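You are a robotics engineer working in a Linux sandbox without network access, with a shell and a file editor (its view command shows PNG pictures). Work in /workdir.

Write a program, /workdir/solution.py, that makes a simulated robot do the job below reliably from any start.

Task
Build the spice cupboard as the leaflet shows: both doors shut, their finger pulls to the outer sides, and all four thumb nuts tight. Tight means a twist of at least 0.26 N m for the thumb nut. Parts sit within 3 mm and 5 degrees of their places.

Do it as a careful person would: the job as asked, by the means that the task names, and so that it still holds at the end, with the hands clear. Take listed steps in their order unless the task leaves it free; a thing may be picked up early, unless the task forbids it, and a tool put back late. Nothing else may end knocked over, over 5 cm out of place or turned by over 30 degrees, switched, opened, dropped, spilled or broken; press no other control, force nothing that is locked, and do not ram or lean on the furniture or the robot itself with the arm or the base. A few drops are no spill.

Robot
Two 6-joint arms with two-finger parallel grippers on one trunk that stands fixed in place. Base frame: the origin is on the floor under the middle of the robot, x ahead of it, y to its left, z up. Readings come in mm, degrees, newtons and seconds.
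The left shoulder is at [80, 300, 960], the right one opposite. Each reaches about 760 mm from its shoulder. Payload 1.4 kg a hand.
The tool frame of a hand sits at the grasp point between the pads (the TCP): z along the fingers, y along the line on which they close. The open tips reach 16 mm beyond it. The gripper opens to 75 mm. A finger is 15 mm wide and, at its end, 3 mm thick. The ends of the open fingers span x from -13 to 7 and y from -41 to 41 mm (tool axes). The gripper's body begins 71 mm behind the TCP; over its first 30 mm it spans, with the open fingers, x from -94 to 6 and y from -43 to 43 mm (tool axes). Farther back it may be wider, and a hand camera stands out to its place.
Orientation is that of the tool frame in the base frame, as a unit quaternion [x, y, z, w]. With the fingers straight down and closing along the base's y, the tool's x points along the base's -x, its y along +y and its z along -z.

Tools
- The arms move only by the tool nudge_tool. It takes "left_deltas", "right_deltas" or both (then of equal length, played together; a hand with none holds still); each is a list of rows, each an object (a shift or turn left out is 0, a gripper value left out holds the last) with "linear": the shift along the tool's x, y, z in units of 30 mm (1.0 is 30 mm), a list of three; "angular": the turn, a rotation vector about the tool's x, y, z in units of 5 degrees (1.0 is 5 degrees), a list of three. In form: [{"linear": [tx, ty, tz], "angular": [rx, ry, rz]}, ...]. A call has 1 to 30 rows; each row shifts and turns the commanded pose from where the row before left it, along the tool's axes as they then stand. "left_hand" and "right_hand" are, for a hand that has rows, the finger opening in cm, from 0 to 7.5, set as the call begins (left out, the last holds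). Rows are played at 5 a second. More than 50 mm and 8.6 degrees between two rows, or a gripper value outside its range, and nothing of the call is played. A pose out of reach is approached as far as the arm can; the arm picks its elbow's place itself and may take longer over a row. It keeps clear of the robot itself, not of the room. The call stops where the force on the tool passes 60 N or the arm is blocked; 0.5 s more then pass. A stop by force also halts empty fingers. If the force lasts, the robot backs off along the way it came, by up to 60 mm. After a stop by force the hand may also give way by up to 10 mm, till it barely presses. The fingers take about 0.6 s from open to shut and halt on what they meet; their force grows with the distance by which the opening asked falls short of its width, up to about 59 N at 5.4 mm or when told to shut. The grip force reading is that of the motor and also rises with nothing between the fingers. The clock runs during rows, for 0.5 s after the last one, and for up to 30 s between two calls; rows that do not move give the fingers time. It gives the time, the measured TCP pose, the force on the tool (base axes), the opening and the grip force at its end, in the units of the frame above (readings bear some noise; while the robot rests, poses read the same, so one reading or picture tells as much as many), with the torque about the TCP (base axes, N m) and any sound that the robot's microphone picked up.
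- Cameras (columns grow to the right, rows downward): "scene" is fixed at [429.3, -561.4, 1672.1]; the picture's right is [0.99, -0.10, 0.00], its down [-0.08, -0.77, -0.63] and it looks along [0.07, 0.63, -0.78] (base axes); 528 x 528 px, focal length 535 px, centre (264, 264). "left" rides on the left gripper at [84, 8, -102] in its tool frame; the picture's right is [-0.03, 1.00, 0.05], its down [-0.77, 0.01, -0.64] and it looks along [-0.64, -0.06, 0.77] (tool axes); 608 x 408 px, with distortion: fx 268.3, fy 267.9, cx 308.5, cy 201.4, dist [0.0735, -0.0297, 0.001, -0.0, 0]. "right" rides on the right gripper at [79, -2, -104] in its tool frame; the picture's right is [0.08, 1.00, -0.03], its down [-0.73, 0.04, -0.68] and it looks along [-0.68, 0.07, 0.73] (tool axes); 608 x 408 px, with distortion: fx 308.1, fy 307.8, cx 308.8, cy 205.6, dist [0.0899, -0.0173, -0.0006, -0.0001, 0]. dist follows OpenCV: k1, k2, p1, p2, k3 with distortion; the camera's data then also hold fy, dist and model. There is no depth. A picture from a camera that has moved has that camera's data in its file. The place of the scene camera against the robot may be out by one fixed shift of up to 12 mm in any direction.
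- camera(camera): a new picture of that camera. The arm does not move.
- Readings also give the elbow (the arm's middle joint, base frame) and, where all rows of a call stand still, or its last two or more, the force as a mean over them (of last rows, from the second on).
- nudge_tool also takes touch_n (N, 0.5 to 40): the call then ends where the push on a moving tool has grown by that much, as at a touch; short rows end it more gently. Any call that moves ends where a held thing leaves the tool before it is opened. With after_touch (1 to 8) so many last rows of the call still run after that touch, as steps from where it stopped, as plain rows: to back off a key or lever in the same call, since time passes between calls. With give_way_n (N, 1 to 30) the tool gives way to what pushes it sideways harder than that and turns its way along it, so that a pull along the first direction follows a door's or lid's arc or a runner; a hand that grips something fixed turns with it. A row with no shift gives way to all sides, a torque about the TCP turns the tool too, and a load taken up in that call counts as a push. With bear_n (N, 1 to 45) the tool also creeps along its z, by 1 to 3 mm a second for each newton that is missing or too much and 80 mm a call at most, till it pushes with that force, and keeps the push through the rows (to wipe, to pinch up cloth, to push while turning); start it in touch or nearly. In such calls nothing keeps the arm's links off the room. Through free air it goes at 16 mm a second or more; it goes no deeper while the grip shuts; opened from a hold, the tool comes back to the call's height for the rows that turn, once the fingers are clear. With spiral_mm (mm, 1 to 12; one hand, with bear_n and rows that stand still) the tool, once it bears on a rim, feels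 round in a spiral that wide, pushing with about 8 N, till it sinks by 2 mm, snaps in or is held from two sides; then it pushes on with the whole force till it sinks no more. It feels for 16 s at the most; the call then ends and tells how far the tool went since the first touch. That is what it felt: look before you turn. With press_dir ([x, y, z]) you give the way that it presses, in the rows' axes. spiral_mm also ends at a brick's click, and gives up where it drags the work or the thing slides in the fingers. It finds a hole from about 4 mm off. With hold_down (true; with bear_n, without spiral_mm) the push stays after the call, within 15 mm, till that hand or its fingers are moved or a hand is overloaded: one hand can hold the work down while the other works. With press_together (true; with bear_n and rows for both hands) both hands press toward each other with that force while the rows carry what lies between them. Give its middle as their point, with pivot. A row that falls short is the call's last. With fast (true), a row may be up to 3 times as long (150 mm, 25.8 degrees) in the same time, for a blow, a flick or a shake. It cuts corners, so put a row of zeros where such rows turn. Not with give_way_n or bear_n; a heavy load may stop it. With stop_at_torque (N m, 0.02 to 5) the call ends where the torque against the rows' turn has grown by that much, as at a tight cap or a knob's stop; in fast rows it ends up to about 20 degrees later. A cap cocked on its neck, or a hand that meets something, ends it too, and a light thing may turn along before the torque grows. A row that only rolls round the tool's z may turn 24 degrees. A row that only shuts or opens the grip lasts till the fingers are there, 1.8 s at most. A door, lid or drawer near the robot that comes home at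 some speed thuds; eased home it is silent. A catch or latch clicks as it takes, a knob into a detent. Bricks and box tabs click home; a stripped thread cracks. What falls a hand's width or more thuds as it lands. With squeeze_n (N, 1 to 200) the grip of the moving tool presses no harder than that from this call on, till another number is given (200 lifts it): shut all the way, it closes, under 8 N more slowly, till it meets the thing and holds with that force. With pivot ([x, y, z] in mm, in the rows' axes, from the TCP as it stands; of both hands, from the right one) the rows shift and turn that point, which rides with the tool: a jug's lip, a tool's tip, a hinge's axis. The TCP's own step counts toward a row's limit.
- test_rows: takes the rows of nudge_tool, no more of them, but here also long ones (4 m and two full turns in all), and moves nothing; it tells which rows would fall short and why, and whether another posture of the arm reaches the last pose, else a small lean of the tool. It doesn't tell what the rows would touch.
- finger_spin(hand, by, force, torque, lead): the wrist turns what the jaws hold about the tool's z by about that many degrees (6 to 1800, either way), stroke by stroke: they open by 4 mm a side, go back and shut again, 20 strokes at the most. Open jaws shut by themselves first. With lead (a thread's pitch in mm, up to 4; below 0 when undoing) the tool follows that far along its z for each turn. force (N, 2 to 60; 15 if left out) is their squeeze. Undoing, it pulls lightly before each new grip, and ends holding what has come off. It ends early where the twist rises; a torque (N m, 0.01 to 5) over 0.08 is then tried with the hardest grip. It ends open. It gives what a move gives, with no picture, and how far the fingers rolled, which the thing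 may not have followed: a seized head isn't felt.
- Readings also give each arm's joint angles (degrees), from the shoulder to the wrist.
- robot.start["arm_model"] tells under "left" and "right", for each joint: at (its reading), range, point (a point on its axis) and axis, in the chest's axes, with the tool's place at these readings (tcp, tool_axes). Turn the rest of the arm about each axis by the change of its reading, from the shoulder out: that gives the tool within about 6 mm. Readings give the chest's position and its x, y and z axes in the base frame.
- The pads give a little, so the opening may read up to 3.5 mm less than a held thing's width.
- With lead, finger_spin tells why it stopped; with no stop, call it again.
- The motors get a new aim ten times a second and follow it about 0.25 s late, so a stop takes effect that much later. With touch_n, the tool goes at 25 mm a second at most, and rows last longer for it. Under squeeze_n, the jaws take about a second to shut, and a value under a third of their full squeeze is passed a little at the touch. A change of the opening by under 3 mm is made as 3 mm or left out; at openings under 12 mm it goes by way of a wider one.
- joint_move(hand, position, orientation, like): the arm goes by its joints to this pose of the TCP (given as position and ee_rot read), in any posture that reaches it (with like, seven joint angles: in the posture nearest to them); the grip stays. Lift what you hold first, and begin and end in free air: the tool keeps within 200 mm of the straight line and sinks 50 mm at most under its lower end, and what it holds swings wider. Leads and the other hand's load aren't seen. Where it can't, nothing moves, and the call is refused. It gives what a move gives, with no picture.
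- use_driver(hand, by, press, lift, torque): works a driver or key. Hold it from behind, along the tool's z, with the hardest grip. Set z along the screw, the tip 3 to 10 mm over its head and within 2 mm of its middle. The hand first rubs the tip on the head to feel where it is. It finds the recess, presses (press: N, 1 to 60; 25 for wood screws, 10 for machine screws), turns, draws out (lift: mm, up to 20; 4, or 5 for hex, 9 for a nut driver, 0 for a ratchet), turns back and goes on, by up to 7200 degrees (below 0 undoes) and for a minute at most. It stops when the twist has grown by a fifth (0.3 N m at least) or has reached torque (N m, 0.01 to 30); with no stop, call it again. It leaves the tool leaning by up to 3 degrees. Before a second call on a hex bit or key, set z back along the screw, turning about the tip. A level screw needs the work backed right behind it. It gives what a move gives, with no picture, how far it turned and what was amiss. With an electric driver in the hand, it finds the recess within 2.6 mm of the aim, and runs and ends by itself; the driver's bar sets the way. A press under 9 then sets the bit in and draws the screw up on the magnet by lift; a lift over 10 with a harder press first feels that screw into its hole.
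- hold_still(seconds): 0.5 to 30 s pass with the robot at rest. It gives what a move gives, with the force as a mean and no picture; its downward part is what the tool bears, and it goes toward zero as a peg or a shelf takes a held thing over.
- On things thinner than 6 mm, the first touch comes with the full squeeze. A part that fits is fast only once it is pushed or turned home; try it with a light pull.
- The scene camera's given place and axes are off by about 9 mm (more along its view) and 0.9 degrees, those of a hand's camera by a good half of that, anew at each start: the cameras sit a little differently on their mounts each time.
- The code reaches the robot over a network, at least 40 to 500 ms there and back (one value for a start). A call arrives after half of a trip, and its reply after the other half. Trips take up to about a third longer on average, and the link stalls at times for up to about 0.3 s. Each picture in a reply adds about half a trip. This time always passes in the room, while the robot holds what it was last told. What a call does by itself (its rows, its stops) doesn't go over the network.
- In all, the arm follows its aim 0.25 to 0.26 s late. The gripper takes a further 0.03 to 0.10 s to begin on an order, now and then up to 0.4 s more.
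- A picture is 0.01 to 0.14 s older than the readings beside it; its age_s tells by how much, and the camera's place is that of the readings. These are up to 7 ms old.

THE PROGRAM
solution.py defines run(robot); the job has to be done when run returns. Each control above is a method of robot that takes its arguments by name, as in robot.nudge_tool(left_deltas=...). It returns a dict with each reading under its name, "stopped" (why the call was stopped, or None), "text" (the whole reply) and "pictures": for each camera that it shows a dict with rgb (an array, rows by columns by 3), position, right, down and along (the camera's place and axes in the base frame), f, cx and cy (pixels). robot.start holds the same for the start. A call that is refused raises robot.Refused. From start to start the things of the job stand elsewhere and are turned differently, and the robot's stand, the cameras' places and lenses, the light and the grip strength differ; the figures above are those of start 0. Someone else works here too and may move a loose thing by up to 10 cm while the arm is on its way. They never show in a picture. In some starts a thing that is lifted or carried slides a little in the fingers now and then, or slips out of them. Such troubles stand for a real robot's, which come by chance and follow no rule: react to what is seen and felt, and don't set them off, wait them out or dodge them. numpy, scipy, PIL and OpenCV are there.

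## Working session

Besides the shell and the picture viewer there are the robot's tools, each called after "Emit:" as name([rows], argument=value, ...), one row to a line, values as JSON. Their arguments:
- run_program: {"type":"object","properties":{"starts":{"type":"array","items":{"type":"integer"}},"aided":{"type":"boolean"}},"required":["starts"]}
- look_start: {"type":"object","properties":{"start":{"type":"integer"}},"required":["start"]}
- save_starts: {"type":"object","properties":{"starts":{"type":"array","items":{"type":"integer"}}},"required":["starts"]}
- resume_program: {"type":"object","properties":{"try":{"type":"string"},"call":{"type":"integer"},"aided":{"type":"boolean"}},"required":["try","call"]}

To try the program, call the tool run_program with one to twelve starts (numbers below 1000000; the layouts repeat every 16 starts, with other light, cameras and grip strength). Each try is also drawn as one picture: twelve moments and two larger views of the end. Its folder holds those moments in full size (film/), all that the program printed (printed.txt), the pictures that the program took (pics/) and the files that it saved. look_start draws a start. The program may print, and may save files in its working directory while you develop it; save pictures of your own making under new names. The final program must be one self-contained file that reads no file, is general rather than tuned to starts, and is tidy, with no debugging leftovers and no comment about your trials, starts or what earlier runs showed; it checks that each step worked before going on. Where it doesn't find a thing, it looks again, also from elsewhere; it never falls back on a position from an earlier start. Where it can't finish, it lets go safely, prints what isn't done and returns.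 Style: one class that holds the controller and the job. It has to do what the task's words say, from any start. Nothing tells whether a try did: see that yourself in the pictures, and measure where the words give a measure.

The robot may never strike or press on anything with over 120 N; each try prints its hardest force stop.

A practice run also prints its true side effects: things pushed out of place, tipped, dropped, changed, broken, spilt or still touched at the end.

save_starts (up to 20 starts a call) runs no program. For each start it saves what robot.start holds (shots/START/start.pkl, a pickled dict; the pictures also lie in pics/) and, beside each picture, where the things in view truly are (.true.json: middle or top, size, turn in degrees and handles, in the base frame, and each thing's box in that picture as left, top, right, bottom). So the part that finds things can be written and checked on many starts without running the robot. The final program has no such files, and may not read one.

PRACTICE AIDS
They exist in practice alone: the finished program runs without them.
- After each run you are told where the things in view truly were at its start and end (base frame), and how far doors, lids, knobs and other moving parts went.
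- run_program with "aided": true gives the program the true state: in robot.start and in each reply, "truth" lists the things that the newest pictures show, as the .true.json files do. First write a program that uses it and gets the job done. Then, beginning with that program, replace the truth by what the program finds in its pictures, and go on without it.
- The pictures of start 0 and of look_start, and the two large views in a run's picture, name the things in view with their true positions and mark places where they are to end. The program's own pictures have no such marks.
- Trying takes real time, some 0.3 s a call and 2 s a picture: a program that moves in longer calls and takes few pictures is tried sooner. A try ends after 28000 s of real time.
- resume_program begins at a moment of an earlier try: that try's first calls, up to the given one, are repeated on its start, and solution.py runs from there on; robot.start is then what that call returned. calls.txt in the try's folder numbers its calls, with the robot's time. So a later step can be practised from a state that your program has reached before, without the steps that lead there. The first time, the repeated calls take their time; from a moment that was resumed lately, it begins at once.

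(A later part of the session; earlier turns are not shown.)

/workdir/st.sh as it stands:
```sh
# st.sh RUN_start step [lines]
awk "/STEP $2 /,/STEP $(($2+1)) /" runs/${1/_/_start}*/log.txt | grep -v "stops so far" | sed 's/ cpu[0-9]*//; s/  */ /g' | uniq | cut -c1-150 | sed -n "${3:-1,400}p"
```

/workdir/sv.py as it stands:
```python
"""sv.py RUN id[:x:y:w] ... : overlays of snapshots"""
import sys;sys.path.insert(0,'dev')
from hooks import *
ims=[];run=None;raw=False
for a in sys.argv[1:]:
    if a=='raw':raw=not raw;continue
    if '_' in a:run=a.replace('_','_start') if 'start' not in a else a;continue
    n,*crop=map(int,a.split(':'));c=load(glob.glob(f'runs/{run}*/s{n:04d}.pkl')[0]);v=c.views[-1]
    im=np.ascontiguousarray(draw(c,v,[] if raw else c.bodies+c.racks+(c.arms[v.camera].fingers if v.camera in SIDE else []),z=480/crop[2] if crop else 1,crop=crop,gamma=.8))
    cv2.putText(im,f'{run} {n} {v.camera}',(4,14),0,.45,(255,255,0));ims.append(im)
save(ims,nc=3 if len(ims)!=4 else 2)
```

```bash
cd /workdir; python sm.py 025 | sed 's/ m0\.[0-7]//g; s/ T\[[^]]*\]//g'; tail -25 runs/025_start117/log.txt | cut -c1-160; du -sh runs
```

```text
025_start117 | 0pos@39 l e9 | 1pos@76 l e6 | 2pos@113 l e9 | 3pos@150 r e7 | 4lon@185 l e8 | 5sho@217 l > e5 | 6sho@265 l e10 | 7tra@295 l > {321 track did not come between fingers} > <slid 0> <slid 0> <slid 38> <slid 31> <slid 6> <slid 11> <slid 21> <slid 28> {424 track does not go in} <slid 9> <slid 16> <slid 7> <slid 15> <slid 1> <slid 10> <slid 21> <slid 41> <slid 23> {534 track does not go in} <slid 4> <slid 0> <slid 17> <slid 20> <slid 3> <slid 10> <slid 0> <slid 16> <slid 0> {644 track does not go in} <slid 17> <slid 0> <slid 40> <slid 14> <slid 11> <slid 0> <slid 0> <slid 15> <slid 0> {752 track does not go in} <slid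 4> <slid 31> <slid 29> <slid 26> <slid 15> <slid 11> <hover False 7> <slid 19> <slid 10> {872 track does not go in} <slid 11> <slid 26> <slid 5> <slid 14> <slid 0> <slid 27> <slid 0> <slid 0> <slid 0> {979 track does not go in} <slid 0> <slid 0> <slid 0> <slid 0> <slid 33> <slid 0> <slid 0> <slid 0> <slid 0> {1086 track does not go in} 
   RuntimeError: the track does not go in END [1086 2400s cpu608]
025_start126 | 0pos@39 l e9 | 1pos@74 l e11 | 2pos@106 l e9 | 3pos@136 l e2 e9 | 4lon@180 l e9 | 5sho@215 l e7 | 6sho@255 l e9 | 7tra@283 l e9 | 8she@319 l e6 | 9lon@350 l e6 | 10sho@378 l > e10 | 11sho@421 l > > e8 | 12doo@482 l e-0 e-0 e8 <shut -1.5> | 13doo@532 l e8 <shut 1.7> | 14top@567 r > e9 | 15rai@611 l e7 | 16nut@644 l {655 nut has moved away} l e8 <tight 5.7 0.60> T? | 17nut@789 l e3 e8 <tight 5.5 0.68> T? | 18nut@942 l e7 <tight 5.7 0.57> T? | 19nut@1040 r e4 e11 <tight 5.5 0.59> T? <door 0.2> <door 0.7> END [1159 3013s cpu209]
025_start130 | 0pos@39 l e7 <feel 2> | 1pos@78 l e8 <feel 3> | 2pos@116 l e8 | 3pos@150 r e11 | 4lon@183 l > e6 | 5sho@230 l > e6 | 6sho@276 l e10 | 7tra@310 l-12 e3 e2 e2 e8 | 8she@392 l-12 <slid 8> e8 | 9lon@429 l > > e5 | 10sho@488 l > e5 | 11sho@532 l e11 | 12doo@567 l > > e7 <shut -1.5> | 13doo@624 l <slid 7> e8 <shut 1.9> | 14top@660 r-12 e9 | 15rai@696 l-18 e8 | 16nut@730 l e9 <tight 5.7 0.85> | 17nut@874 r e8 <tight 5.3 0.75> | 18nut@1039 r e2 e2 e2 e7 <tight 6.0 0.75> | 19nut@1182 r e8 <tight 5.3 0.62> <door 0.1> <door 0.6> END [1319 3134s cpu227]
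025_start133 | 0pos@39 l e8 | 1pos@70 l e9 <feel 3> | 2pos@100 l e8 <feel 2> | 3pos@135 r e11 <feel 2> | 4lon@166 l e7 | 5sho@201 l > e8 | 6sho@246 l e7 | 7tra@275 l > > > e8 | 8she@337 l+6 e7 | 9lon@371 l e8 | 10sho@402 l > e7 | 11sho@445 l e7 | 12doo@475 l e8 <shut -3.0> | 13doo@504 l e2 e8 <shut 1.6> | 14top@544 l-6 e8 | 15rai@572 l e5 | 16nut@602 l e7 <tight 7.0 0.57> T? | 17nut@716 l e7 <tight 7.0 0.67> T? | 18nut@906 l e10 !1003:stopped <tight 7.3 0.59> T? | 19nut@1023 r e10 m0.8 <tight 7.1 0.61> T? <door 0.2> <door 0.8> END [1158 2997s cpu206]
025_start134 | 0pos@39 l e10 | 1pos@72 r e2 e10 | 2pos@116 l e8 <feel 2> <feel 1> | 3pos@155 r e9 | 4lon@187 l > e7 <feel 16> <feel 15> | 5sho@242 l > e10 | 6sho@287 l e12 | 7tra@324 l+6 e6 | 8she@366 l e2 e8 | 9lon@406 l > e6 | 10sho@457 l > e8 | 11sho@503 l e7 | 12doo@536 l > > e7 <shut -2.7> | 13doo@592 l e8 <shut 1.2> | 14top@627 r-12 > e6 | 15rai@675 l-24 <hover True 6> e7 | 16nut@730 l e3 e8 m0.9 <tight 5.2 0.07> <tight 6.2 0.13> <tight 7.0 0.14> <tight 7.2 0.56> | 17nut@966 r e2 e7 m0.9 <tight 5.2 0.13> <tight 5.6 0.13> <tight 6.5 0.14> <tight 6.9 0.12> <tight 7.1 0.14> <tight 7.3 0.70> | 18nut@1260 r e3 e2 e10 m1.0 <tight 6.6 0.16> <tight 7.0 0.11> <tight 7.4 0.76> | 19nut@1438 r e9 m0.8 <tight 7.1 0.09> <tight 7.5 0.62> <door 0.3> <door 0.4> END [1612 3642s cpu222]
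025_start138 | 0pos@39 l e3 e3 e3 e2 e11 | 1pos@101 r e10 <feel 2> | 2pos@131 l e7 <feel 3> <feel 4> <feel 4> | 3pos@172 r e7 | 4lon@203 l > e4 e2 e6 | 5sho@267 r e8 | 6sho@307 l e6 | 7tra@342 l-24 l-18 > <slid 15> > > e4 e10 | 8she@478 r r {495 shelf is not seen where it should } r e6 | 9lon@540 l > e7 | 10sho@591 l > e8 | 11sho@631 l e9 | 12doo@661 l > > e7 <shut -1.8> | 13doo@718 l e8 <shut 0.6> | 14top@752 r > > e7 | 15rai@814 r e7 | 16nut@846 l e7 <tight 6.9 0.09> <tight 7.1 0.58> | 17nut@1065 r e8 <tight 7.0 0.14> <tight 7.3 0.60> | 18nut@1229 r e10 m0.9 <tight 7.1 0.56> T? | 19nut@1370 r e7 m0.8 <tight 7.3 0.64> <door 0.1> <door 0.6> END [1515 4113s cpu272]
025_start140 | 0pos@39 l e9 <feel 3> <feel 1> | 1pos@78 l e6 | 2pos@114 l e8 <feel 1> | 3pos@150 r e6 | 4lon@180 l e7 | 5sho@211 l > e7 | 6sho@259 l > e4 <feel 12> | 7tra@310 l e8 | 8she@351 l e8 | 9lon@382 l e7 | 10sho@409 l > e10 | 11sho@453 l > > e8 | 12doo@508 l > > e7 <shut -1.5> | 13doo@569 l e1 e9 <shut 0.9> | 14top@606 l e7 | 15rai@641 l e9 | 16nut@671 l e7 <tight 6.8 0.57> T? | 17nut@779 r e8 <tight 6.0 0.09> <tight 6.5 0.72> T? | 18nut@963 l e8 !1055:stopped <tight 6.8 0.59> T? | 19nut@1071 r e10 <tight 6.6 0.73> T? <door 0.3> <door 0.5> END [1207 2971s cpu217]
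025_start144 | 0pos@39 l e6 | 1pos@73 l e10 | 2pos@104 l e7 <feel 2> | 3pos@143 r e2 e6 | 4lon@176 l > e6 <feel 26> <feel 17> <feel 14> | 5sho@229 l > e7 <feel 5> | 6sho@278 l e12 | 7tra@312 l e8 | 8she@349 l {357 shelf has moved away} l <hover True 7> e8 | 9lon@413 l > > e6 <feel 5> | 10sho@482 l > e3 e7 | 11sho@532 l e6 | 12doo@563 l > > e8 <shut -1.7> | 13doo@624 l e6 <shut 0.9> | 14top@655 r > > > e6 | 15rai@734 l-6 > > > > e10 | 16nut@826 l e8 <tight 5.5 0.62> T? | 17nut@1004 r > > e8 <tight 5.3 0.51> <tight 5.5 0.91> T? | 18nut@1264 l e3 e3 e7 <tight 5.4 0.57> T? | 19nut@1398 r e3 e4 e3 e9 <tight 5.2 0.10> <tight 5.5 0.55> T? <door 0.2> <door 0.1> END [1621 3711s cpu256]
025_start147 | 0pos@39 l e6 | 1pos@72 r e7 | 2pos@106 l e8 | 3pos@138 r e9 | 4lon@171 l > e7 | 5sho@218 l > e7 | 6sho@258 l > e6 | 7tra@305 l-18 l+12 e6 | 8she@374 l l e2 e8 | 9lon@425 l e3 e8 | 10sho@465 l > e7 | 11sho@510 l e11 | 12doo@537 l > > e-0 e6 <shut -3.6> | 13doo@605 l e0 e0 e8 <shut 0.5> | 14top@655 r e7 | 15rai@685 l-12 e5 | 16nut@724 l e4 !854:stopped <tight 6.3 0.62> | 17nut@872 r e8 !1027:stopped <tight 6.8 0.64> | 18nut@1045 r e7 <tight 7.3 0.57> | 19nut@1158 r e9 <tight 6.3 0.61> <door 0.2> <door 0.5> END [1297 3269s cpu218]
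[1083 2394s cpu607] watch [28.49 22.56 85.36] [28.49 22.57 85.36] moved [-0.   -0.08 -0.02] [-0.08 -0.08  0.01]
[1085 2398s cpu608] look right track 0.98/199 0.83/4649 * 0.31/1360X
[1085 2398s cpu608] watch [29.34 23.21 87.97] [29.34 23.21 87.97] moved [ 0.01  0.04 -0.02] [ 0.02  0.04 -0.03]
[1085 2398s cpu608] NOTE slid 0
[1086 2400s cpu608] TROUBLE the track does not go in
Traceback (most recent call last):
  File "solution.py", line 2358, in harness
    try:job(c)
        ~~~^^^
  File "solution.py", line 2364, in job
    s=c.steps[c.i];kind,place=s.kind,s.place;c.say('STEP',c.i,kind);c.carry_out(s);c.i+=1
                                                                    ~~~~~~~~~~~^^^
  File "solution.py", line 2254, in carry_out
    self.persist(self.install, step)
    ~~~~~~~~~~~~^^^^^^^^^^^^^^^^^^^^
  File "solution.py", line 2242, in persist
    return action(step)
  File "solution.py", line 2250, in install
    step.part = self.mount(step.kind, step.place)
                ~~~~~~~~~~^^^^^^^^^^^^^^^^^^^^^^^
  File "solution.py", line 2123, in mount
    raise RuntimeError(f"the {kind} does not go in")
RuntimeError: the track does not go in
[1086 2400s cpu608] CHECKPOINT crash
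[1086 2400s cpu608] END
4.1G	runs
```

```bash
cd /workdir && sh st.sh 025_117 7 1,95
```

```text
[295 686s] STEP 7 track
[295 686s] PLAN track left 8.311544463983937 142 0.0
[298 699s] look left track 0.94/198 0.84/4352 0.85/2290
[300 706s] settle [ 2.1 1.8 41. ] [-2.8 -0.2 -1.9] -> 0.42
[301 706s] look left track 0.91/198 0.89/3912 0.84/2506
[302 711s] settle [ 0.1 -0.6 32.2] -> 0.44
[303 711s] look left track 0.90/198 0.88/3265 0.82/2671
[303 711s] settle -> 0.13
[304 713s] gripped 15.6 16.729670855372014 [-0.03 -0. 0.11 0. -0. -0. ]
[305 715s] WAY left inf 0.0 0.0 4.875801014141274
[308 724s] look right track 0.91/199 0.80/5231 0.71/1625
[308 724s] watch [1.58 1.44 1.61] [0.46 0.53 0.35] moved [ 1.9 1.18 -0.12]
[310 729s] look right track 0.49/199X 0.81/3122 0.72/1510
[310 729s] watch [ 4.8 8.63 12.32] [0.36 0.69 0.52] moved [-0.45 0.57 -0.24]
[310 729s] PASS 188 4.875801014141274 2.060241121842889
[312 732s] look right track 0.90/212 0.77/4746 0.67/828
[313 737s] settle [-16.1 -21.5 26.8] -> 0.78
[314 737s] look right track 0.92/212 0.77/4829 ***** 0.99/28735
[315 742s] settle [24.9 58.7 -4.4] -> 0.57
[316 742s] look right track 0.89/212 0.76/5597 **** 0.92/7466
[318 752s] settle [ 44. 90.4 -34.4] [-0.3 -0.9 -0.8] -> 0.74
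[319 754s] gripped 0.0 16.729670855372014 [-0.28 -0. -0.95 0. -0. 0. ]
[321 758s] LEFT right tip 0 slant -10 gap 4.4 (4.4) end 25/60 room 22 lag 1
[321 758s] TROUBLE the track did not come between the fingers
[321 758s] WAY left inf 0.0 0.0 3.175526738337721
[324 763s] look right track 0.83/199 0.78/5132 0.28/2434X
[324 763s] watch [1.15 4.37 0.52] [1.14 4.38 0.52] moved [ 1.61 0.42 -0.77]
[326 767s] look right track 0.80/199 0.77/5403 0.44/1470X
[326 767s] watch [ 3.34 6.73 12.93] [ 3.34 6.72 12.93] moved [-0.19 -0.13 -0.09]
[328 770s] look right track 0.66/199 0.73/4622 * 0.56/456
[328 770s] watch [ 4.59 8.44 18.28] [2.59 7.92 4.54] moved [-5.28 19.17 99.73]
[330 775s] look right track 1.00/199 0.80/4412 0.29/1341X
[330 775s] watch [ 3.39 21.43 9.82] [ 3.41 21.43 9.82] moved [-0.4 -0.05 0.05]
[330 775s] PASS 191 3.175526738337721 164.0329747292975
[330 775s] WAY left 1.5257178200623294 -12.0 4.0 3.175526738337721
[332 784s] look left 1.00/28
[334 787s] look right track 1.00/198 0.78/4063 0.12/1190X
[334 787s] watch [17.96 10.72 30.07] [17.97 10.71 30.07] moved [-0.01 -0.03 0.19] [-0.01 -0.03 -0.09]
[336 790s] look right track 1.00/199 0.76/3969 0.10/1645X
[336 790s] watch [21.48 11.8 36.54] [21.48 11.8 36.54] moved [-0.01 -0.01 -0.03] [-0.01 -0.01 -0.01]
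[338 793s] look right track 1.00/199 0.71/3327 0.09/1052X
[338 793s] watch [24.5 12.79 42.02] [24.49 12.79 42.02] moved [-0.01 0. 0.01] [-0. 0. 0.]
[340 796s] look right track 1.00/199 0.71/4008 0.18/1460X
[340 796s] watch [27.17 13.72 46.87] [27.17 13.72 46.87] moved [-0.01 -0.01 -0.02] [-0.01 -0.01 -0.01]
[340 796s] NOTE slid 0
[341 798s] WAY left 1.525707879623286 -12.0 4.0 3.175526738337721
[344 803s] look left 0.90/48
[346 808s] look right track 1.00/199 0.73/4087 0.40/1358X
[346 808s] watch [29.12 14.94 51.49] [29.03 14.84 51.5 ] moved [ 0.05 -0.24 0.13] [ 0.09 -0.24 -0. ]
[348 812s] look right track 1.00/199 0.68/3553 0.13/1735X
[348 812s] watch [31.22 15.64 55.54] [31.22 15.64 55.54] moved [-0.15 0.17 0.06] [-0.12 0.16 0.17]
[350 820s] look right track 0.53/199 0.86/3417 0.18/1694X
[350 820s] watch [33.26 16.4 59.31] [33.26 16.4 59.31] moved [ 0.04 -0.05 0.07] [ 0.09 -0.04 0.03]
[352 823s] look right track 0.87/199 0.82/3768 0.12/1533X
[352 823s] watch [35.19 17.12 62.85] [35.19 17.12 62.85] moved [-0.03 0.06 0. ] [ 0.07 0.06 -0.01]
[352 823s] NOTE slid 0
[353 825s] WAY left 1.525849399117688 -12.0 4.0 3.175526738337721
[356 832s] look left 1.00/24
[358 838s] look right track 1.00/199 0.72/3340 **** 0.90/1689
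[358 838s] watch [39.8 18.25 65.91] [1.58 0.53 0.13] moved [ 0.48 -29.22 21.06] [-13.29 -28.77 20.71]
[360 847s] look right track 0.98/199 0.77/5109 0.22/466X
[360 847s] watch [1.58 0.53 0.13] [1.58 0.52 0.13] moved [ 0.35 0.08 -0.06] [ 0.9 0.04 -0.05]
[362 854s] look right track 0.97/199 0.69/1533 ** 0.84/1941
[362 854s] watch [ 9.17 5.43 21.07] [2.77 0.99 0.17] moved [ 3.71 -6.37 -14.03] [ 3.57 -6.36 -13.88]
[364 861s] look right track 1.00/199 0.74/4895 * 0.27/791X
[364 861s] watch [2.77 0.99 0.17] [2.77 0.98 0.17] moved [ 0.02 -0.05 0. ] [ 0.03 -0.05 -0.03]
[364 861s] NOTE slid 38
[365 863s] WAY left 0.14807832828650022 0.0 0.0 3.175526738337721
[367 864s] look left 0.73/199
[369 869s] look right track 0.93/199 0.83/3964 0.43/1618X
[369 869s] watch [ 6.52 6.76 21.73] [ 6.28 6.55 21.73] moved [ 0.3 0.16 -0.38] [ 1.58 0.17 -0.89]
[371 872s] look right track 0.48/199X 0.81/4389 * 0.28/1145X
[371 872s] watch [ 8.08 8.63 30.49] [ 8.08 8.62 30.48] moved [-0.07 -0.12 -0.04] [-0.25 -0.12 -0.09]
[373 876s] look right track 0.82/199 0.87/4015 * 0.56/1353
[373 876s] watch [ 9.55 10.3 37.24] [4.53 1.44 0.18] moved [ 2.32 16.14 -19.17] [ 2.13 16.14 -19.23]
[375 879s] look right track 0.70/199 0.85/3745 * 0.56/1422
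[375 879s] watch [ 6.94 5.79 21.37] [3.98 1.39 0.24] moved [-0.16 2.55 -2.54] [ 1.04 2.58 -5.63]
[375 879s] NOTE slid 31
[376 882s] WAY left 0.711907819655842 -6.0 0.0 3.175526738337721
[379 888s] look left 1.00/23
[381 893s] look right track 1.00/199 0.74/3352 0.42/1683X
[381 893s] watch [5.15 3.72 3.86] [4.9 3.36 3.84] moved [-0.05 -0.44 0.39] [-0.9 -0.43 0.15]
[383 896s] look right track 1.00/199 0.73/5002 0.30/1274X
[383 896s] watch [10.16 6.27 21.44] [10.17 6.27 21.43] moved [0.1 0.08 0.2 ] [0.12 0.08 0.11]
[385 899s] look right track 1.00/199 0.73/3994 0.65/1626
[385 899s] watch [13.52 8.21 30.07] [1.33 0.83 0.16] moved [-0.92 1.81 5.99] [-2.11 1.83 5.95]
[387 904s] look right track 0.41/199X 0.80/4870 0.12/887X
[387 904s] watch [1.33 0.83 0.16] [1.33 0.83 0.16] moved [ 0.04 -0.1 0. ] [ 0.05 -0.1 0.01]
[387 904s] NOTE slid 6
[388 906s] WAY left 0.7110355047909445 -6.0 0.0 3.175526738337721
[391 912s] look left 1.00/26
[393 917s] look right track 0.96/199 0.77/3573 0.31/1802X
[393 917s] watch [ 9.35 6.4 21.45] [ 9.17 6.18 21.46] moved [0.03 0.21 0.59] [-1.07 0.21 -0.13]
[395 920s] look right track 1.00/199 0.82/2451 0.70/1937
[395 920s] watch [12.62 8.15 30.1 ] [0.93 0.64 0.15] moved [ 5.24 -1.84 -9.18] [ 0.95 -1.76 -9.5 ]
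```

```bash
cd /workdir && grep -n "def " src/20_vision.py src/25_find.py src/30_motion.py src/40_plan.py | sed 's/src\/.._//; s/ *def / /' | cut -c1-110; sed -n '/def match/,$p' src/20_vision.py
```

```text
vision.py:4: given_pose(picture):
vision.py:9: prepare(self, camera, picture):
vision.py:35: camera_frame(self, view):
vision.py:49: project(view, pose, points, border=3):
vision.py:64: hidden(eye, points, solids):
vision.py:79: screens(self, view):
vision.py:87: edge_points(self, body, rows, eye):
vision.py:93: visible(self, view, bodies):
vision.py:115: outline(self, view, shown):
vision.py:137: direction_bins(span):
vision.py:140: search(self, outlines):
vision.py:159: score(z, tolerance):
vision.py:186: measure(view, edges, window):
vision.py:206: narrowed(self, H, weight):
vision.py:215: refine(self, sights, start):
vision.py:237: match(self, views, bodies):
find.py:3: fixed(self, views):
find.py:7: level_map(self, views, grid, height, tolerance, colour=None):
find.py:37: template(self, kind, rest):
find.py:56: guesses(self, kind, views, rests, area, yaws, tolerance=3.0):
find.py:77: erase(self, views, bodies):
find.py:89: overlaps(self, body, pose):
find.py:96: locate(self, body, views, guesses, spreads, tries=5):
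find.py:115: take_in(self, kind, views, leads):
find.py:135: merit(self, views, body):
find.py:140: area(self, kind):
find.py:147: fallen(kind):
find.py:157: discover(self, kind, views, area=None):
find.py:181: find_leaflet(self):
find.py:194: accept(self, fit):
find.py:200: follow(self, views, part):
find.py:224: match_widely(self, views, bodies, index, spreads):
find.py:235: register(self, view, focus=None):
find.py:249: look(self, camera, focus=None):
find.py:258: recalibrate(self):
find.py:278: viewpoints(self, hand, target, distance, slopes):
find.py:288: look_over(self, hand, target, distance=370.0, focus=None):
find.py:299: look_from(self, hand, postures, costs, focus):
find.py:304: offset_terms(self, part, points):
find.py:309: watch(self, hand, part, points):
find.py:316: doubt_left(q):
find.py:331: unsure(self, part, points):
find.py:335: size_up(self, hand, part, points, within):
find.py:346: park(self, hand, insist=True):
find.py:352: find_base(self):
find.py:375: survey(self):
find.py:401: look_around(self, spot):
find.py:408: confirm(self, part):
find.py:416: search_for(self, kind):
find.py:425: refind(self, part):
motion.py:3: reach(self, hand, tools):
motion.py:8: room(self, hand, q):
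motion.py:14: within_reach(self, hand, tool):
motion.py:24: off(angles):
motion.py:30: blocks(self, body, pose=None):
motion.py:33: obstacles(self, *but):
motion.py:42: other_arm(self, hand):
motion.py:50: hand_beads(self, hand, opening):
motion.py:55: body_beads(self, body):
motion.py:59: gap(balls, poses, obstacles, most=25.0):
motion.py:75: clearance(self, hand, q, opening, obstacles, load=None, most=25.0):
motion.py:91: route(self, hand, goal, opening):
motion.py:98: advance(a, b):
motion.py:109: grow(tree, target):
motion.py:140: drive(self, hand, path, stride=40.0, opening=None, rest=0, tremble=0.0, shake=False, **options)
motion.py:170: check_loads(self):
motion.py:178: anchor(self, hand, share=1.0):
motion.py:183: travel(self, hand, goal, opening=None, insist=True):
motion.py:197: glide(self, hand, tools, stride=12.0, **options):
motion.py:207: grip(self, hand, opening, rest=1, **options):
motion.py:210: settle(self, hand, goal, what=None, points=((0, 0, 10),), within=0.6, tries=5):
plan.py:5: twins(part):
plan.py:10: grasps(self, part):
plan.py:22: strain(self, hand, tools, openings, obstacles, slack=0.0):
plan.py:33: leans(limit):
plan.py:36: leaning(self, part, k, lean):
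plan.py:45: picks(self, hand, part, wanted, slack=0.0):
plan.py:61: raised(self, part, place, height, lean=0.0):
plan.py:67: placings(self, hand, part, place, tools, widths, slack=0.0):
plan.py:88: prospects(self, part, place):
plan.py:99: best_pick(self, parts, onward=None, slack=0.0):
plan.py:111: best_fit(self, hand, place):
plan.py:118: held(self, hand):
plan.py:122: meeting_poses(self, part, count):
plan.py:127: passable(self, part, giver, tools, widths):
plan.py:141: meeting(self, giver, k):
    def match(self, views, bodies):
        """Fits these bodies together to the pictures."""
        prior, start = self.x, np.zeros(len(self.x))
        for first in (True, False):
            self.x = prior + start
            sights = [(view, shown) for view in views if (shown := self.visible(view, bodies))]
            self.x = prior
            if not sights:
                return Record(quality=0.0, extent=0.0, support=0.0)
            if first:
                start = self.search([self.outline(*sight) for sight in sights])
            if not start.any():
                break
        return self.refine(sights, start)
```

```bash
cd /workdir && python sv.py 025_117 308 310 312 314 316 324 && sed -n 194,345p src/25_find.py
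```

```text
    def accept(self, fit):
        good = fit.quality > 0.45 + 8 / (fit.extent + 10)
        if good:
            self.x, self.P = fit.x, fit.P
        return good

    def follow(self, views, part):
        """Fits one part to the views, doubting its pose only as far as they call for. It may have slid lengthwise.

        Tells whether they bear the part out; None if too little of it shows.
        """
        x, P, state, fits = self.x, self.P, self.state(part), []
        trials = [(np.zeros(6), 0, 0)] + [(spreads, price, 0) for spreads, price in DOUBTS[state]]
        if state in SLID:
            trials += [(SLID[state], 5, slid) for slid in spread(104, 13) if 0 < abs(slid) < part.shape.bounds[1, 1]]
        for spreads, price, slid in trials:
            self.x, self.P = x.copy(), P.copy()
            self.x[part.index[1]] += slid
            self.doubt(part, spreads)
            fit = self.match(views, [part])
            fit.support -= price
            if not slid or fit.quality > 0.87 and fit.support > 0:
                fits.append(fit)
            if not slid and fit.quality > 0.85:
                break
        self.x, self.P, best = x, P, max(fits, key=lambda fit: fit.support)
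        self.note_ladder(fits)
        part.quality = best.quality
        return True if self.accept(best) else False if best.extent > 100 else None

    def match_widely(self, views, bodies, index, spreads):
        """Like match; but if the fit is poor, some unknowns may be further off than was thought."""
        fit, before = self.match(views, bodies), self.P
        if fit.extent < 300 or fit.quality > 0.65:
            return fit
        self.P = before.copy()
        self.loosen(index, spreads)
        wider, self.P = self.match(views, bodies), before
        self.say('WIDER', '%.2f %.2f' % (fit.quality, wider.quality))
        return wider if wider.quality > max(0.65, fit.quality + 0.15) else fit

    def register(self, view, focus=None):
        """Fits the parts at rest to a view, and then follows the part in focus."""
        arm = self.arms.get(view.camera)
        if arm and arm.opening > 2 and not arm.load:
            self.accept(self.match([view], arm.fingers))
        others = [body for body in self.bodies if body is not focus and not self.in_hand(body)]
        view.support = 0.0
        if others:
            fit = self.match_widely([view], others, arm.wobble, 8 * WOBBLE) if arm else self.match([view], others)
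            view.support = fit.support * self.accept(fit)
        seen = focus and self.follow([view], focus)
        view.place = inverse(self.where("bench")) @ self.camera_frame(view)[0]
        return seen

    def look(self, camera, focus=None):
        picture = self.robot.camera(camera=camera)["pictures"][camera]
        if camera in SIDE:
            arm = self.arms[camera]
            arm.q = self.sharpened(camera, arm.q, self.given_pose(picture) @ inverse(arm.camera), 6.0)
        self.lenses[camera] = self.prepare(camera, picture)
        self.views = self.views[1 - self.memory:] + [self.lenses[camera]]
        return self.register(self.views[-1], focus)

    def recalibrate(self):
        """Goes through all views a few more times, the most telling first, and keeps the outcome that fits them best."""
        now, best = self.postures(), Record(support=-np.inf)
        for _ in range(3):
            self.x, self.P = self.x.copy(), np.pad(self.first_doubt / 2, (0, len(self.x) - len(self.first_doubt)))
            for body in self.bodies:
                self.doubt(body, (3, 3, 0.3, 0.1, 0.1, 1) if body is self.base else (2, 2, 0.7, 0.5, 0.5, 1))
            for view in sorted(self.views, key=lambda view: -view.support):
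                for hand, posture in view.arms.items():
                    self.set_posture(hand, *posture)
                    self.loosen(self.arms[hand].wobble, WOBBLE, keep=0.0)
                self.register(view)
            outcome = Record(support=sum(view.support for view in self.views), x=self.x, P=self.P,
                             views=[Record(**vars(view)) for view in self.views])
            best = max(best, outcome, key=lambda result: result.support)
        self.x, self.P, self.views = best.x, best.P, best.views
        for hand, posture in now.items():
            self.set_posture(hand, *posture)
            self.loosen(self.arms[hand].wobble, WOBBLE, keep=0.0)

    def viewpoints(self, hand, target, distance, slopes):
        """Clear postures in which the hand's camera has the target beside its fingers, and where it then is."""
        toward = np.arctan2(*(target - shoulder(hand))[1::-1])
        swing, slope, roll, far = self.rng.uniform((-1.5, slopes[0] * DEG, -1, 0.85), (1.5, slopes[1] * DEG, 1, 1.4), (2500, 4)).T
        sight = shift(*target) @ turn(2, toward + swing) @ turn(1, -slope) @ turn(2, roll) @ shift(0, 0, far * distance)
        q, room = self.reach(hand, sight @ turn(1, 24 * DEG) @ FINGERS_DOWN @ shift(*-self.lens_pose(hand)[:3, 3]))
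        keep = np.flatnonzero(room > 3 * DEG)[:250]
        keep = keep[self.clearance(hand, q[keep], AJAR, self.obstacles() + self.other_arm(hand)) > 20]
        return q[keep], sight[keep, :3, 3]

    def look_over(self, hand, target, distance=370.0, focus=None):
        """Looks down on a spot from a side from which it has not been seen lately."""
        for slopes in ((10, 45), (45, 65)):
            q, eyes = self.viewpoints(hand, target, distance * (1 + slopes[0] / 200), slopes)
            if len(q):
                earlier = carry(self.where("bench"), [view.place[:3, 3] for view in self.views])
                novelty = np.linalg.norm(eyes[:, None] - earlier, axis=2).min(1).clip(0, 0.35 * distance)
                costs = 0.15 * effort(q, self.joints(hand)) + 0.3 * np.linalg.norm(eyes - target, axis=1) - novelty
                return self.look_from(hand, q, costs, focus)
        return False

    def look_from(self, hand, postures, costs, focus):
        """Looks from the cheapest of these postures that the arm can get to."""
        there = any(self.travel(hand, q, AJAR, False) for q in postures[np.argsort(costs)[:3]])
        return self.look(hand, focus) if there else None

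    def offset_terms(self, part, points):
        """How the unknowns move these points of a part against the base."""
        (T, J), base = self.frame(part), self.frame(self.base)[1]
        return np.concatenate([np.diag([1, 1, 0.5]) @ twists(shift(*-p))[:3] @ (J - base) for p in carry(T, points)])

    def watch(self, hand, part, points):
        """Brings a hand's camera to where it tells most about these points of a part, and looks."""
        terms, now = self.offset_terms(part, points), self.postures()[hand]
        spots = carry(self.where(part), points)
        postures = np.concatenate([self.viewpoints(hand, spot, distance, (20, 95))[0][:12]
                                   for spot, distance in ((spots.mean(0), 230), (spots[0], 210), (spots[-1], 210), (spots.mean(0), 330))])

        def doubt_left(q):
            self.set_posture(hand, q - self.joint_error(hand, q), AJAR, now[2])
            view = Record(**{**vars(self.lenses[hand]), "arms": self.postures()})
            shown = self.visible(view, [part] + [body for body in self.bodies if body.placed and body is not part])
            if not shown:
                return np.inf
            e = self.outline(view, shown)
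            H = (e.normal[:, None] @ e.A)[:, 0]
            return np.sqrt(np.trace(terms @ self.narrowed(H, 2 * e.share)[1] @ terms.T) / len(points))

        self.loosen(self.arms[hand].wobble, WOBBLE, keep=0.0)
        costs = [doubt_left(q) * (2000 + effort(q, now[0]) + effort(q, UPRIGHT)) for q in postures]
        self.set_posture(hand, *now)
        return self.look_from(hand, postures, costs, part)

    def unsure(self, part, points):
        terms = self.offset_terms(part, points)
        return np.sqrt(np.diag(terms @ self.P @ terms.T).max())

    def size_up(self, hand, part, points, within):
        """Watches the other hand's load from as many sides as it takes to know these points of it."""
        for quality in (0.77, 0.7, 0.6, 0.0):
            seen = self.watch(hand, part, points)
            if seen is False or seen and part.quality < quality:
                self.suspect_slip(part, SLIP)
            elif seen and self.unsure(part, points) < within:
                break
            within *= 1.3
        return seen
```

View /workdir/v/a.png

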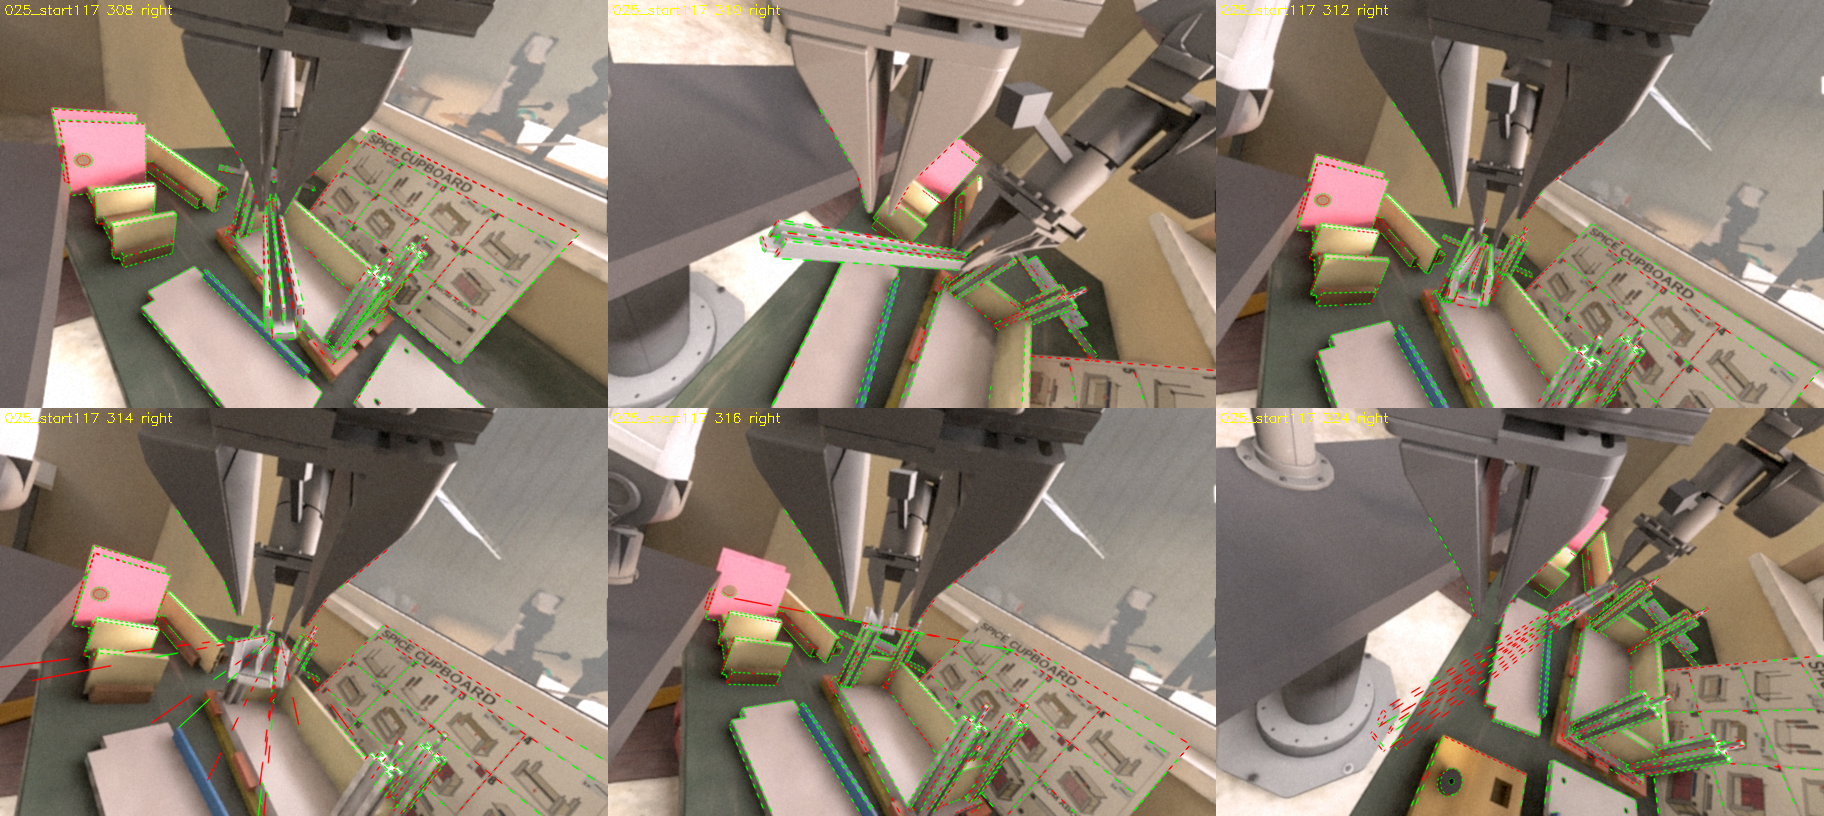

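```bash
cd /workdir && sed -n 48,236p src/20_vision.py; grep -n "DOUBTS\|^SLID\|^SLIP" -A3 src/07_holds.py src/05_shapes.py src/00_head.py | head -30
```

```text
    @staticmethod
    def project(view, pose, points, border=3):
        """Pixels of world points, and which of them fall inside the picture."""
        c = (points - pose[:3, 3]) @ pose[:3, :3]
        depth = np.maximum(c[..., 2], 1.0)
        x, y = c[..., 0] / depth, c[..., 1] / depth
        r2 = np.minimum(x * x + y * y, 2.5)
        k1, k2, p1, p2, k3 = view.lens
        gain = 1 + r2 * (k1 + r2 * (k2 + r2 * k3)) + 2 * (p1 * y + p2 * x)
        pixels = np.stack([x * gain + p2 * r2, y * gain + p1 * r2], -1) * view.focal + view.centre
        high, wide = view.rgb.shape[:2]
        u, v = pixels[..., 0], pixels[..., 1]
        inside = (depth > 15) & (r2 < 2.5) & (np.minimum(u, v) > border)
        return pixels, inside & (u < wide - 1 - border) & (v < high - 1 - border)

    @staticmethod
    def hidden(eye, points, solids):
        """Which points lie behind any of the convex solids."""
        out = np.zeros(len(points), bool)
        points = np.c_[points, np.ones(len(points))].astype(np.float32)
        for planes, a in zip(solids.astype(np.float32), (solids @ np.r_[eye, 1]).astype(np.float32)):
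            facing = a > 0
            if facing.any():
                behind = np.flatnonzero((planes[facing] @ points.T).max(0) < 0)
                if len(behind):
                    b = planes @ points[behind].T
                    t = a[:, None] / (a[:, None] - b + 1e-9)
                    leaves = np.where(b[~facing] > 0, t[~facing], 1).min(0)
                    out[behind[t[facing].max(0) < leaves]] = True
        return out

    def screens(self, view):
        """All that can hide something in this view."""
        solids = [self.solids(body) + (0, 0, 0, 0.25) for body in self.bodies + self.racks]
        for hand, (q, opening, _) in view.arms.items():
            planes = np.array([b[0] for b in self.arm_blocks(hand, q + self.joint_error(hand, q), opening)])
            solids.append(planes[:4] - (0, 0, 0, 0.5) if hand == view.camera else planes - (0, 0, 0, 1.5))
        return np.concatenate(solids)

    def edge_points(self, body, rows, eye):
        """World middles and directions of some of a body's edge pieces."""
        T, size = self.where(body), self.size_of(body)
        points, along = carry(T, rows[:, :3] * size), rows[:, 3:6] @ T[:3, :3].T
        return points + unit(np.cross(along, points - eye)) * rows[:, 7:] * size, along

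    def visible(self, view, bodies):
        """For each body that shows, which of its edge pieces do; not those that are seen along a face."""
        pose = self.camera_frame(view)[0]
        eye = pose[:3, 3]
        points = np.concatenate([self.edge_points(body, body.shape.edges, eye)[0] for body in bodies])
        counts = [len(body.shape.edges) for body in bodies]
        radius = np.abs(np.concatenate([body.shape.edges[:, 7:] for body in bodies]))
        probes = points + unit(eye - points) * 3 * radius.clip(0, 3)
        seen = self.project(view, pose, points)[1]
        test = seen & np.repeat([len(body.shape.solids) > 0 for body in bodies], counts)
        if test.any():
            seen[test] = ~self.hidden(eye, probes[test], self.screens(view))
        shown = []
        for body, first, count in zip(bodies, np.cumsum([0] + counts), counts):
            which = np.flatnonzero(seen[first:first + count])
            if len(which) and body.kind in SLABS:
                for side in (GRAZING, -GRAZING):
                    aside = self.where(body)[:3, 0] * side * np.linalg.norm(probes[first] - eye)
                    which = which[~self.hidden(eye + aside, probes[first + which], self.solids(body) + (0, 0, 0, 0.05))]
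            shown += [(body, which)] * (len(which) >= 4)
        return shown

    def outline(self, view, shown):
        """Where the shown edge pieces should be in the picture, and how the unknowns move them."""
        pose, camera_twists = self.camera_frame(view)
        columns = []
        for number, (body, which) in enumerate(shown):
            rows = body.shape.edges[which]
            T, J = self.frame(body)
            points, along = self.edge_points(body, rows, pose[:3, 3])
            probed = self.project(view, pose, points[:, None] + np.r_[np.zeros((1, 3)), 0.1 * np.eye(3)])[0]
            G = np.swapaxes(probed[:, 1:] - probed[:, :1], 1, 2) * 10
            A = (np.concatenate([G, np.cross(points[:, None], G)], -1).reshape(-1, 6) @ (J - camera_twists))
            if view.pose is None:
                A[:, self.size] = (G @ (rows[:, :3] @ T[:3, :3].T)[..., None]).ravel() * body.shape.scaled
            span = (G @ along[..., None])[..., 0] * rows[:, 6:7]
            vague = 0.25 * np.linalg.norm(G[:, 0], axis=1) * body.shape.scaled
            columns.append((probed[:, 0], span, vague, A.reshape(len(rows), 2, -1), body.shape.labels[which] + 1000 * number))
        pixels, span, vague, A, label = (np.concatenate(c) for c in zip(*columns))
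        length = 2 * np.linalg.norm(span, axis=1)
        return Record(view=view, pixels=pixels, span=span, normal=unit(span)[:, ::-1] * (-1, 1), A=A, length=length,
                      vague=vague, share=length / (12 + np.bincount(label, length)[label] / 4))

    @staticmethod
    def direction_bins(span):
        return np.round(np.arctan2(span[..., 1], span[..., 0]) * DIRECTIONS / np.pi).astype(int) % DIRECTIONS

    def search(self, outlines):
        """Within what the filter allows, the change of the unknowns that lays the outlines on edges."""
        share, A, pixels, span = (np.concatenate([getattr(e, name) for e in outlines])
                                  for name in ("share", "A", "pixels", "span"))
        pick = np.sort(self.rng.choice(len(share), min(len(share), 220), replace=False, p=share / share.sum()))
        ends = np.searchsorted(pick, np.cumsum([0] + [len(e.length) for e in outlines]))
        A = A[pick].reshape(-1, len(self.x))
        used = np.flatnonzero(np.abs(A).max(0) > 1e-9)
        values, vectors = np.linalg.eigh(self.P[np.ix_(used, used)])
        U, S, _ = svd(A[:, used] @ (vectors * np.sqrt(values.clip(0))), full_matrices=False, lapack_driver="gesvd")
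        reach = S / np.sqrt(len(pick))
        n = min(6, int((reach > 0.3).sum()))
        if reach[0] < 0.7:
            return np.zeros(len(self.x))
        modes, reach = (U[:, :n] * S[:n]).T.astype(np.float32), reach[:n]
        bins = self.direction_bins(span[pick])
        weight = np.maximum(share[pick], share.sum() / 220 * (len(share) > 220)).astype(np.float32)
        rest = (pixels[pick] + 0.5).astype(np.float32)

        def score(z, tolerance):
            at = ((z.astype(np.float32) @ modes).reshape(len(z), -1, 2) + rest).astype(np.int32)
            near = np.maximum(0, 1 - np.arange(256, dtype=np.float32) / (10 * tolerance))
            total = 0
            for e, a, b in zip(outlines, ends, ends[1:]):
                high, wide = e.view.rgb.shape[:2]
                cells = (bins[a:b] * high + at[:, a:b, 1].clip(0, high - 1)) * wide + at[:, a:b, 0].clip(0, wide - 1)
                total = total + near[e.view.distance.ravel()[cells]] @ weight[a:b]
            return total / weight.sum() - 0.003 * (z ** 2).sum(1)

        count = int(np.clip(np.prod(1 + reach / 1.5) * 60, 150, 6000))
        z = np.r_[np.zeros((1, n)), self.rng.normal(0, 1.4, (count, n))]
        tolerance = np.clip(reach[0] / 2.5, 2.0, 9.0)
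        for keep in (24, 16, 10, 6, 4, 3, 2, 1)[0 if reach[0] > 4 else 3:]:
            ranked = z[np.argsort(-score(z, tolerance))[:400]]
            best = []
            while len(ranked) and len(best) < keep:
                best.append(ranked[0])
                ranked = ranked[np.linalg.norm((ranked - ranked[0]) * reach, axis=1) > tolerance]
            step = np.minimum(0.35 * tolerance / reach, 0.7)
            z = np.r_[best, np.repeat(best, 100, 0) + self.rng.normal(0, 1, (100 * len(best), n)) * step
                      * self.rng.uniform(0.2, 1, (100 * len(best), 1))]
            tolerance = max(2.0, tolerance * 0.72)
        z = z[score(z, tolerance).argmax()]
        return self.P @ (A.T @ (U[:, :n] @ (z / S[:n])))

    @staticmethod
    def measure(view, edges, window):
        """Across each edge piece: how far the picture's edge lies, how clear it is, and its bright side."""
        steps = np.arange(-5, 5.01, 0.5)
        at = (edges.pixels[:, None, None] + edges.normal[:, None, None] * steps[:, None, None]
              + edges.span[:, None, None] * np.linspace(-0.75, 0.75, 5)[:, None])
        at = at.reshape(len(at), -1, 2).astype(np.float32)
        profile = cv2.remap(view.rgb.astype(np.float32), at, None, cv2.INTER_CUBIC, borderMode=cv2.BORDER_REPLICATE)
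        profile = profile.reshape(len(at), len(steps), 5, 3).mean(2)
        slope = (profile[:, 3:] - profile[:, :-3]) / 1.5
        steps = steps[3:] - 0.75
        strength = np.sqrt((slope ** 2).mean(-1))
        left, middle, right = strength[:, :-2], strength[:, 1:-1], strength[:, 2:]
        peak = (middle >= left) & (middle > right) & (middle > 1.2 + 1.2 * view.grain)
        peak &= middle > 0.2 * strength.max(1, keepdims=True)
        merit = peak * np.sqrt(middle) * np.exp(-0.5 * (steps[1:-1] / window) ** 2)
        k = (np.arange(len(at)), merit.argmax(1))
        offset = steps[1:-1][k[1]] + 0.25 * (right[k] - left[k]) / np.maximum(2 * middle[k] - left[k] - right[k], 1e-6)
        clarity = peak[k] * middle[k] / (middle[k] + 3 + 2 * view.grain)
        return np.where(peak[k], offset, 9.0), clarity, np.tanh(slope[:, 1:-1][k].mean(-1) / 25)

    def narrowed(self, H, weight):
        """The Kalman gain of these measurements, as a function, and the doubt that they leave."""
        used = np.flatnonzero(np.abs(H).max(0) > 1e-9)
        H = H[:, used]
        information = H.T @ (H * weight[:, None])
        K = self.P[:, used] @ np.linalg.inv(np.eye(len(used)) + information @ self.P[np.ix_(used, used)])
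        P = self.P - K @ information @ self.P[used]
        return lambda offset: K @ (H.T @ (weight * offset)), (P + P.T) / 2

    def refine(self, sights, start):
        """An iterated Kalman update from this first guess; nothing is committed."""
        prior = self.x
        self.x = prior + start
        for window in (1.8, 1.2, 0.9, 0.8):
            outlines = [self.outline(*sight) for sight in sights]
            for e in outlines:
                offset, clarity, bright = self.measure(e.view, e, window)
                glare = self.glare[e.view.camera]
                e.H = (e.normal[:, None] @ e.A)[:, 0]
                e.H[:, glare] = -bright * (e.view.pose is None)
                e.offset = offset + bright * self.x[glare]
                e.weight = e.share * clarity * np.maximum(0, 1 - (e.offset / (2 * window)) ** 2) ** 2
                e.weight /= 0.3 ** 2 + e.vague ** 2
                e.met = np.abs(e.offset) < np.maximum(0.8, 2 * e.vague)
            H, offset, weight, length, share, met = (np.concatenate([getattr(e, name) for e in outlines])
                                                     for name in ("H", "offset", "weight", "length", "share", "met"))
            gain, P = self.narrowed(H, weight)
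            self.x = prior + gain(offset + H @ (self.x - prior))
        x, self.x = self.x, prior
        return Record(x=x, P=P, outlines=outlines, extent=length.sum(), quality=length @ met / length.sum(), support=share @ (met - 0.4))

src/07_holds.py:86:SLIP = (5, 0.5, 5, 0.5, 12, 0.5)
src/07_holds.py-87-# How far a part may have moved unnoticed (mm and degrees), and how much better a picture must then fit.
src/07_holds.py:88:DOUBTS = {"held": [((0.8, 0.5, 0.8, 0.5, 1, 0.5), 1.5), ((4, 0.5, 4, 0.5, 4, 0.5), 4), ((9, 1.5, 9, 1.5, 8, 1.5), 7)],
src/07_holds.py-89-          "placed": [((0.7, 0.7, 3, 1, 1, 4), 3), ((2, 2, 15, 3, 3, 8), 8)],
src/07_holds.py-90-          "loose": [((4, 4, 2, 1, 1, 3), 3)], "racked": [((2, 4, 1, 0.2, 0.3, 1.5), 3)]}
src/07_holds.py:91:SLID = {"held": (4, 0.5, 4, 0.5, 3, 0.5), "loose": (2, 5, 1, 0.5, 0.5, 1.5), "racked": (2, 5, 1, 0.2, 0.3, 1.5)}
src/07_holds.py-92-PASS_COST = 2.0
src/07_holds.py-93-HANDY = 545.0
src/07_holds.py-94-DOOR_AJAR = 10.0
```

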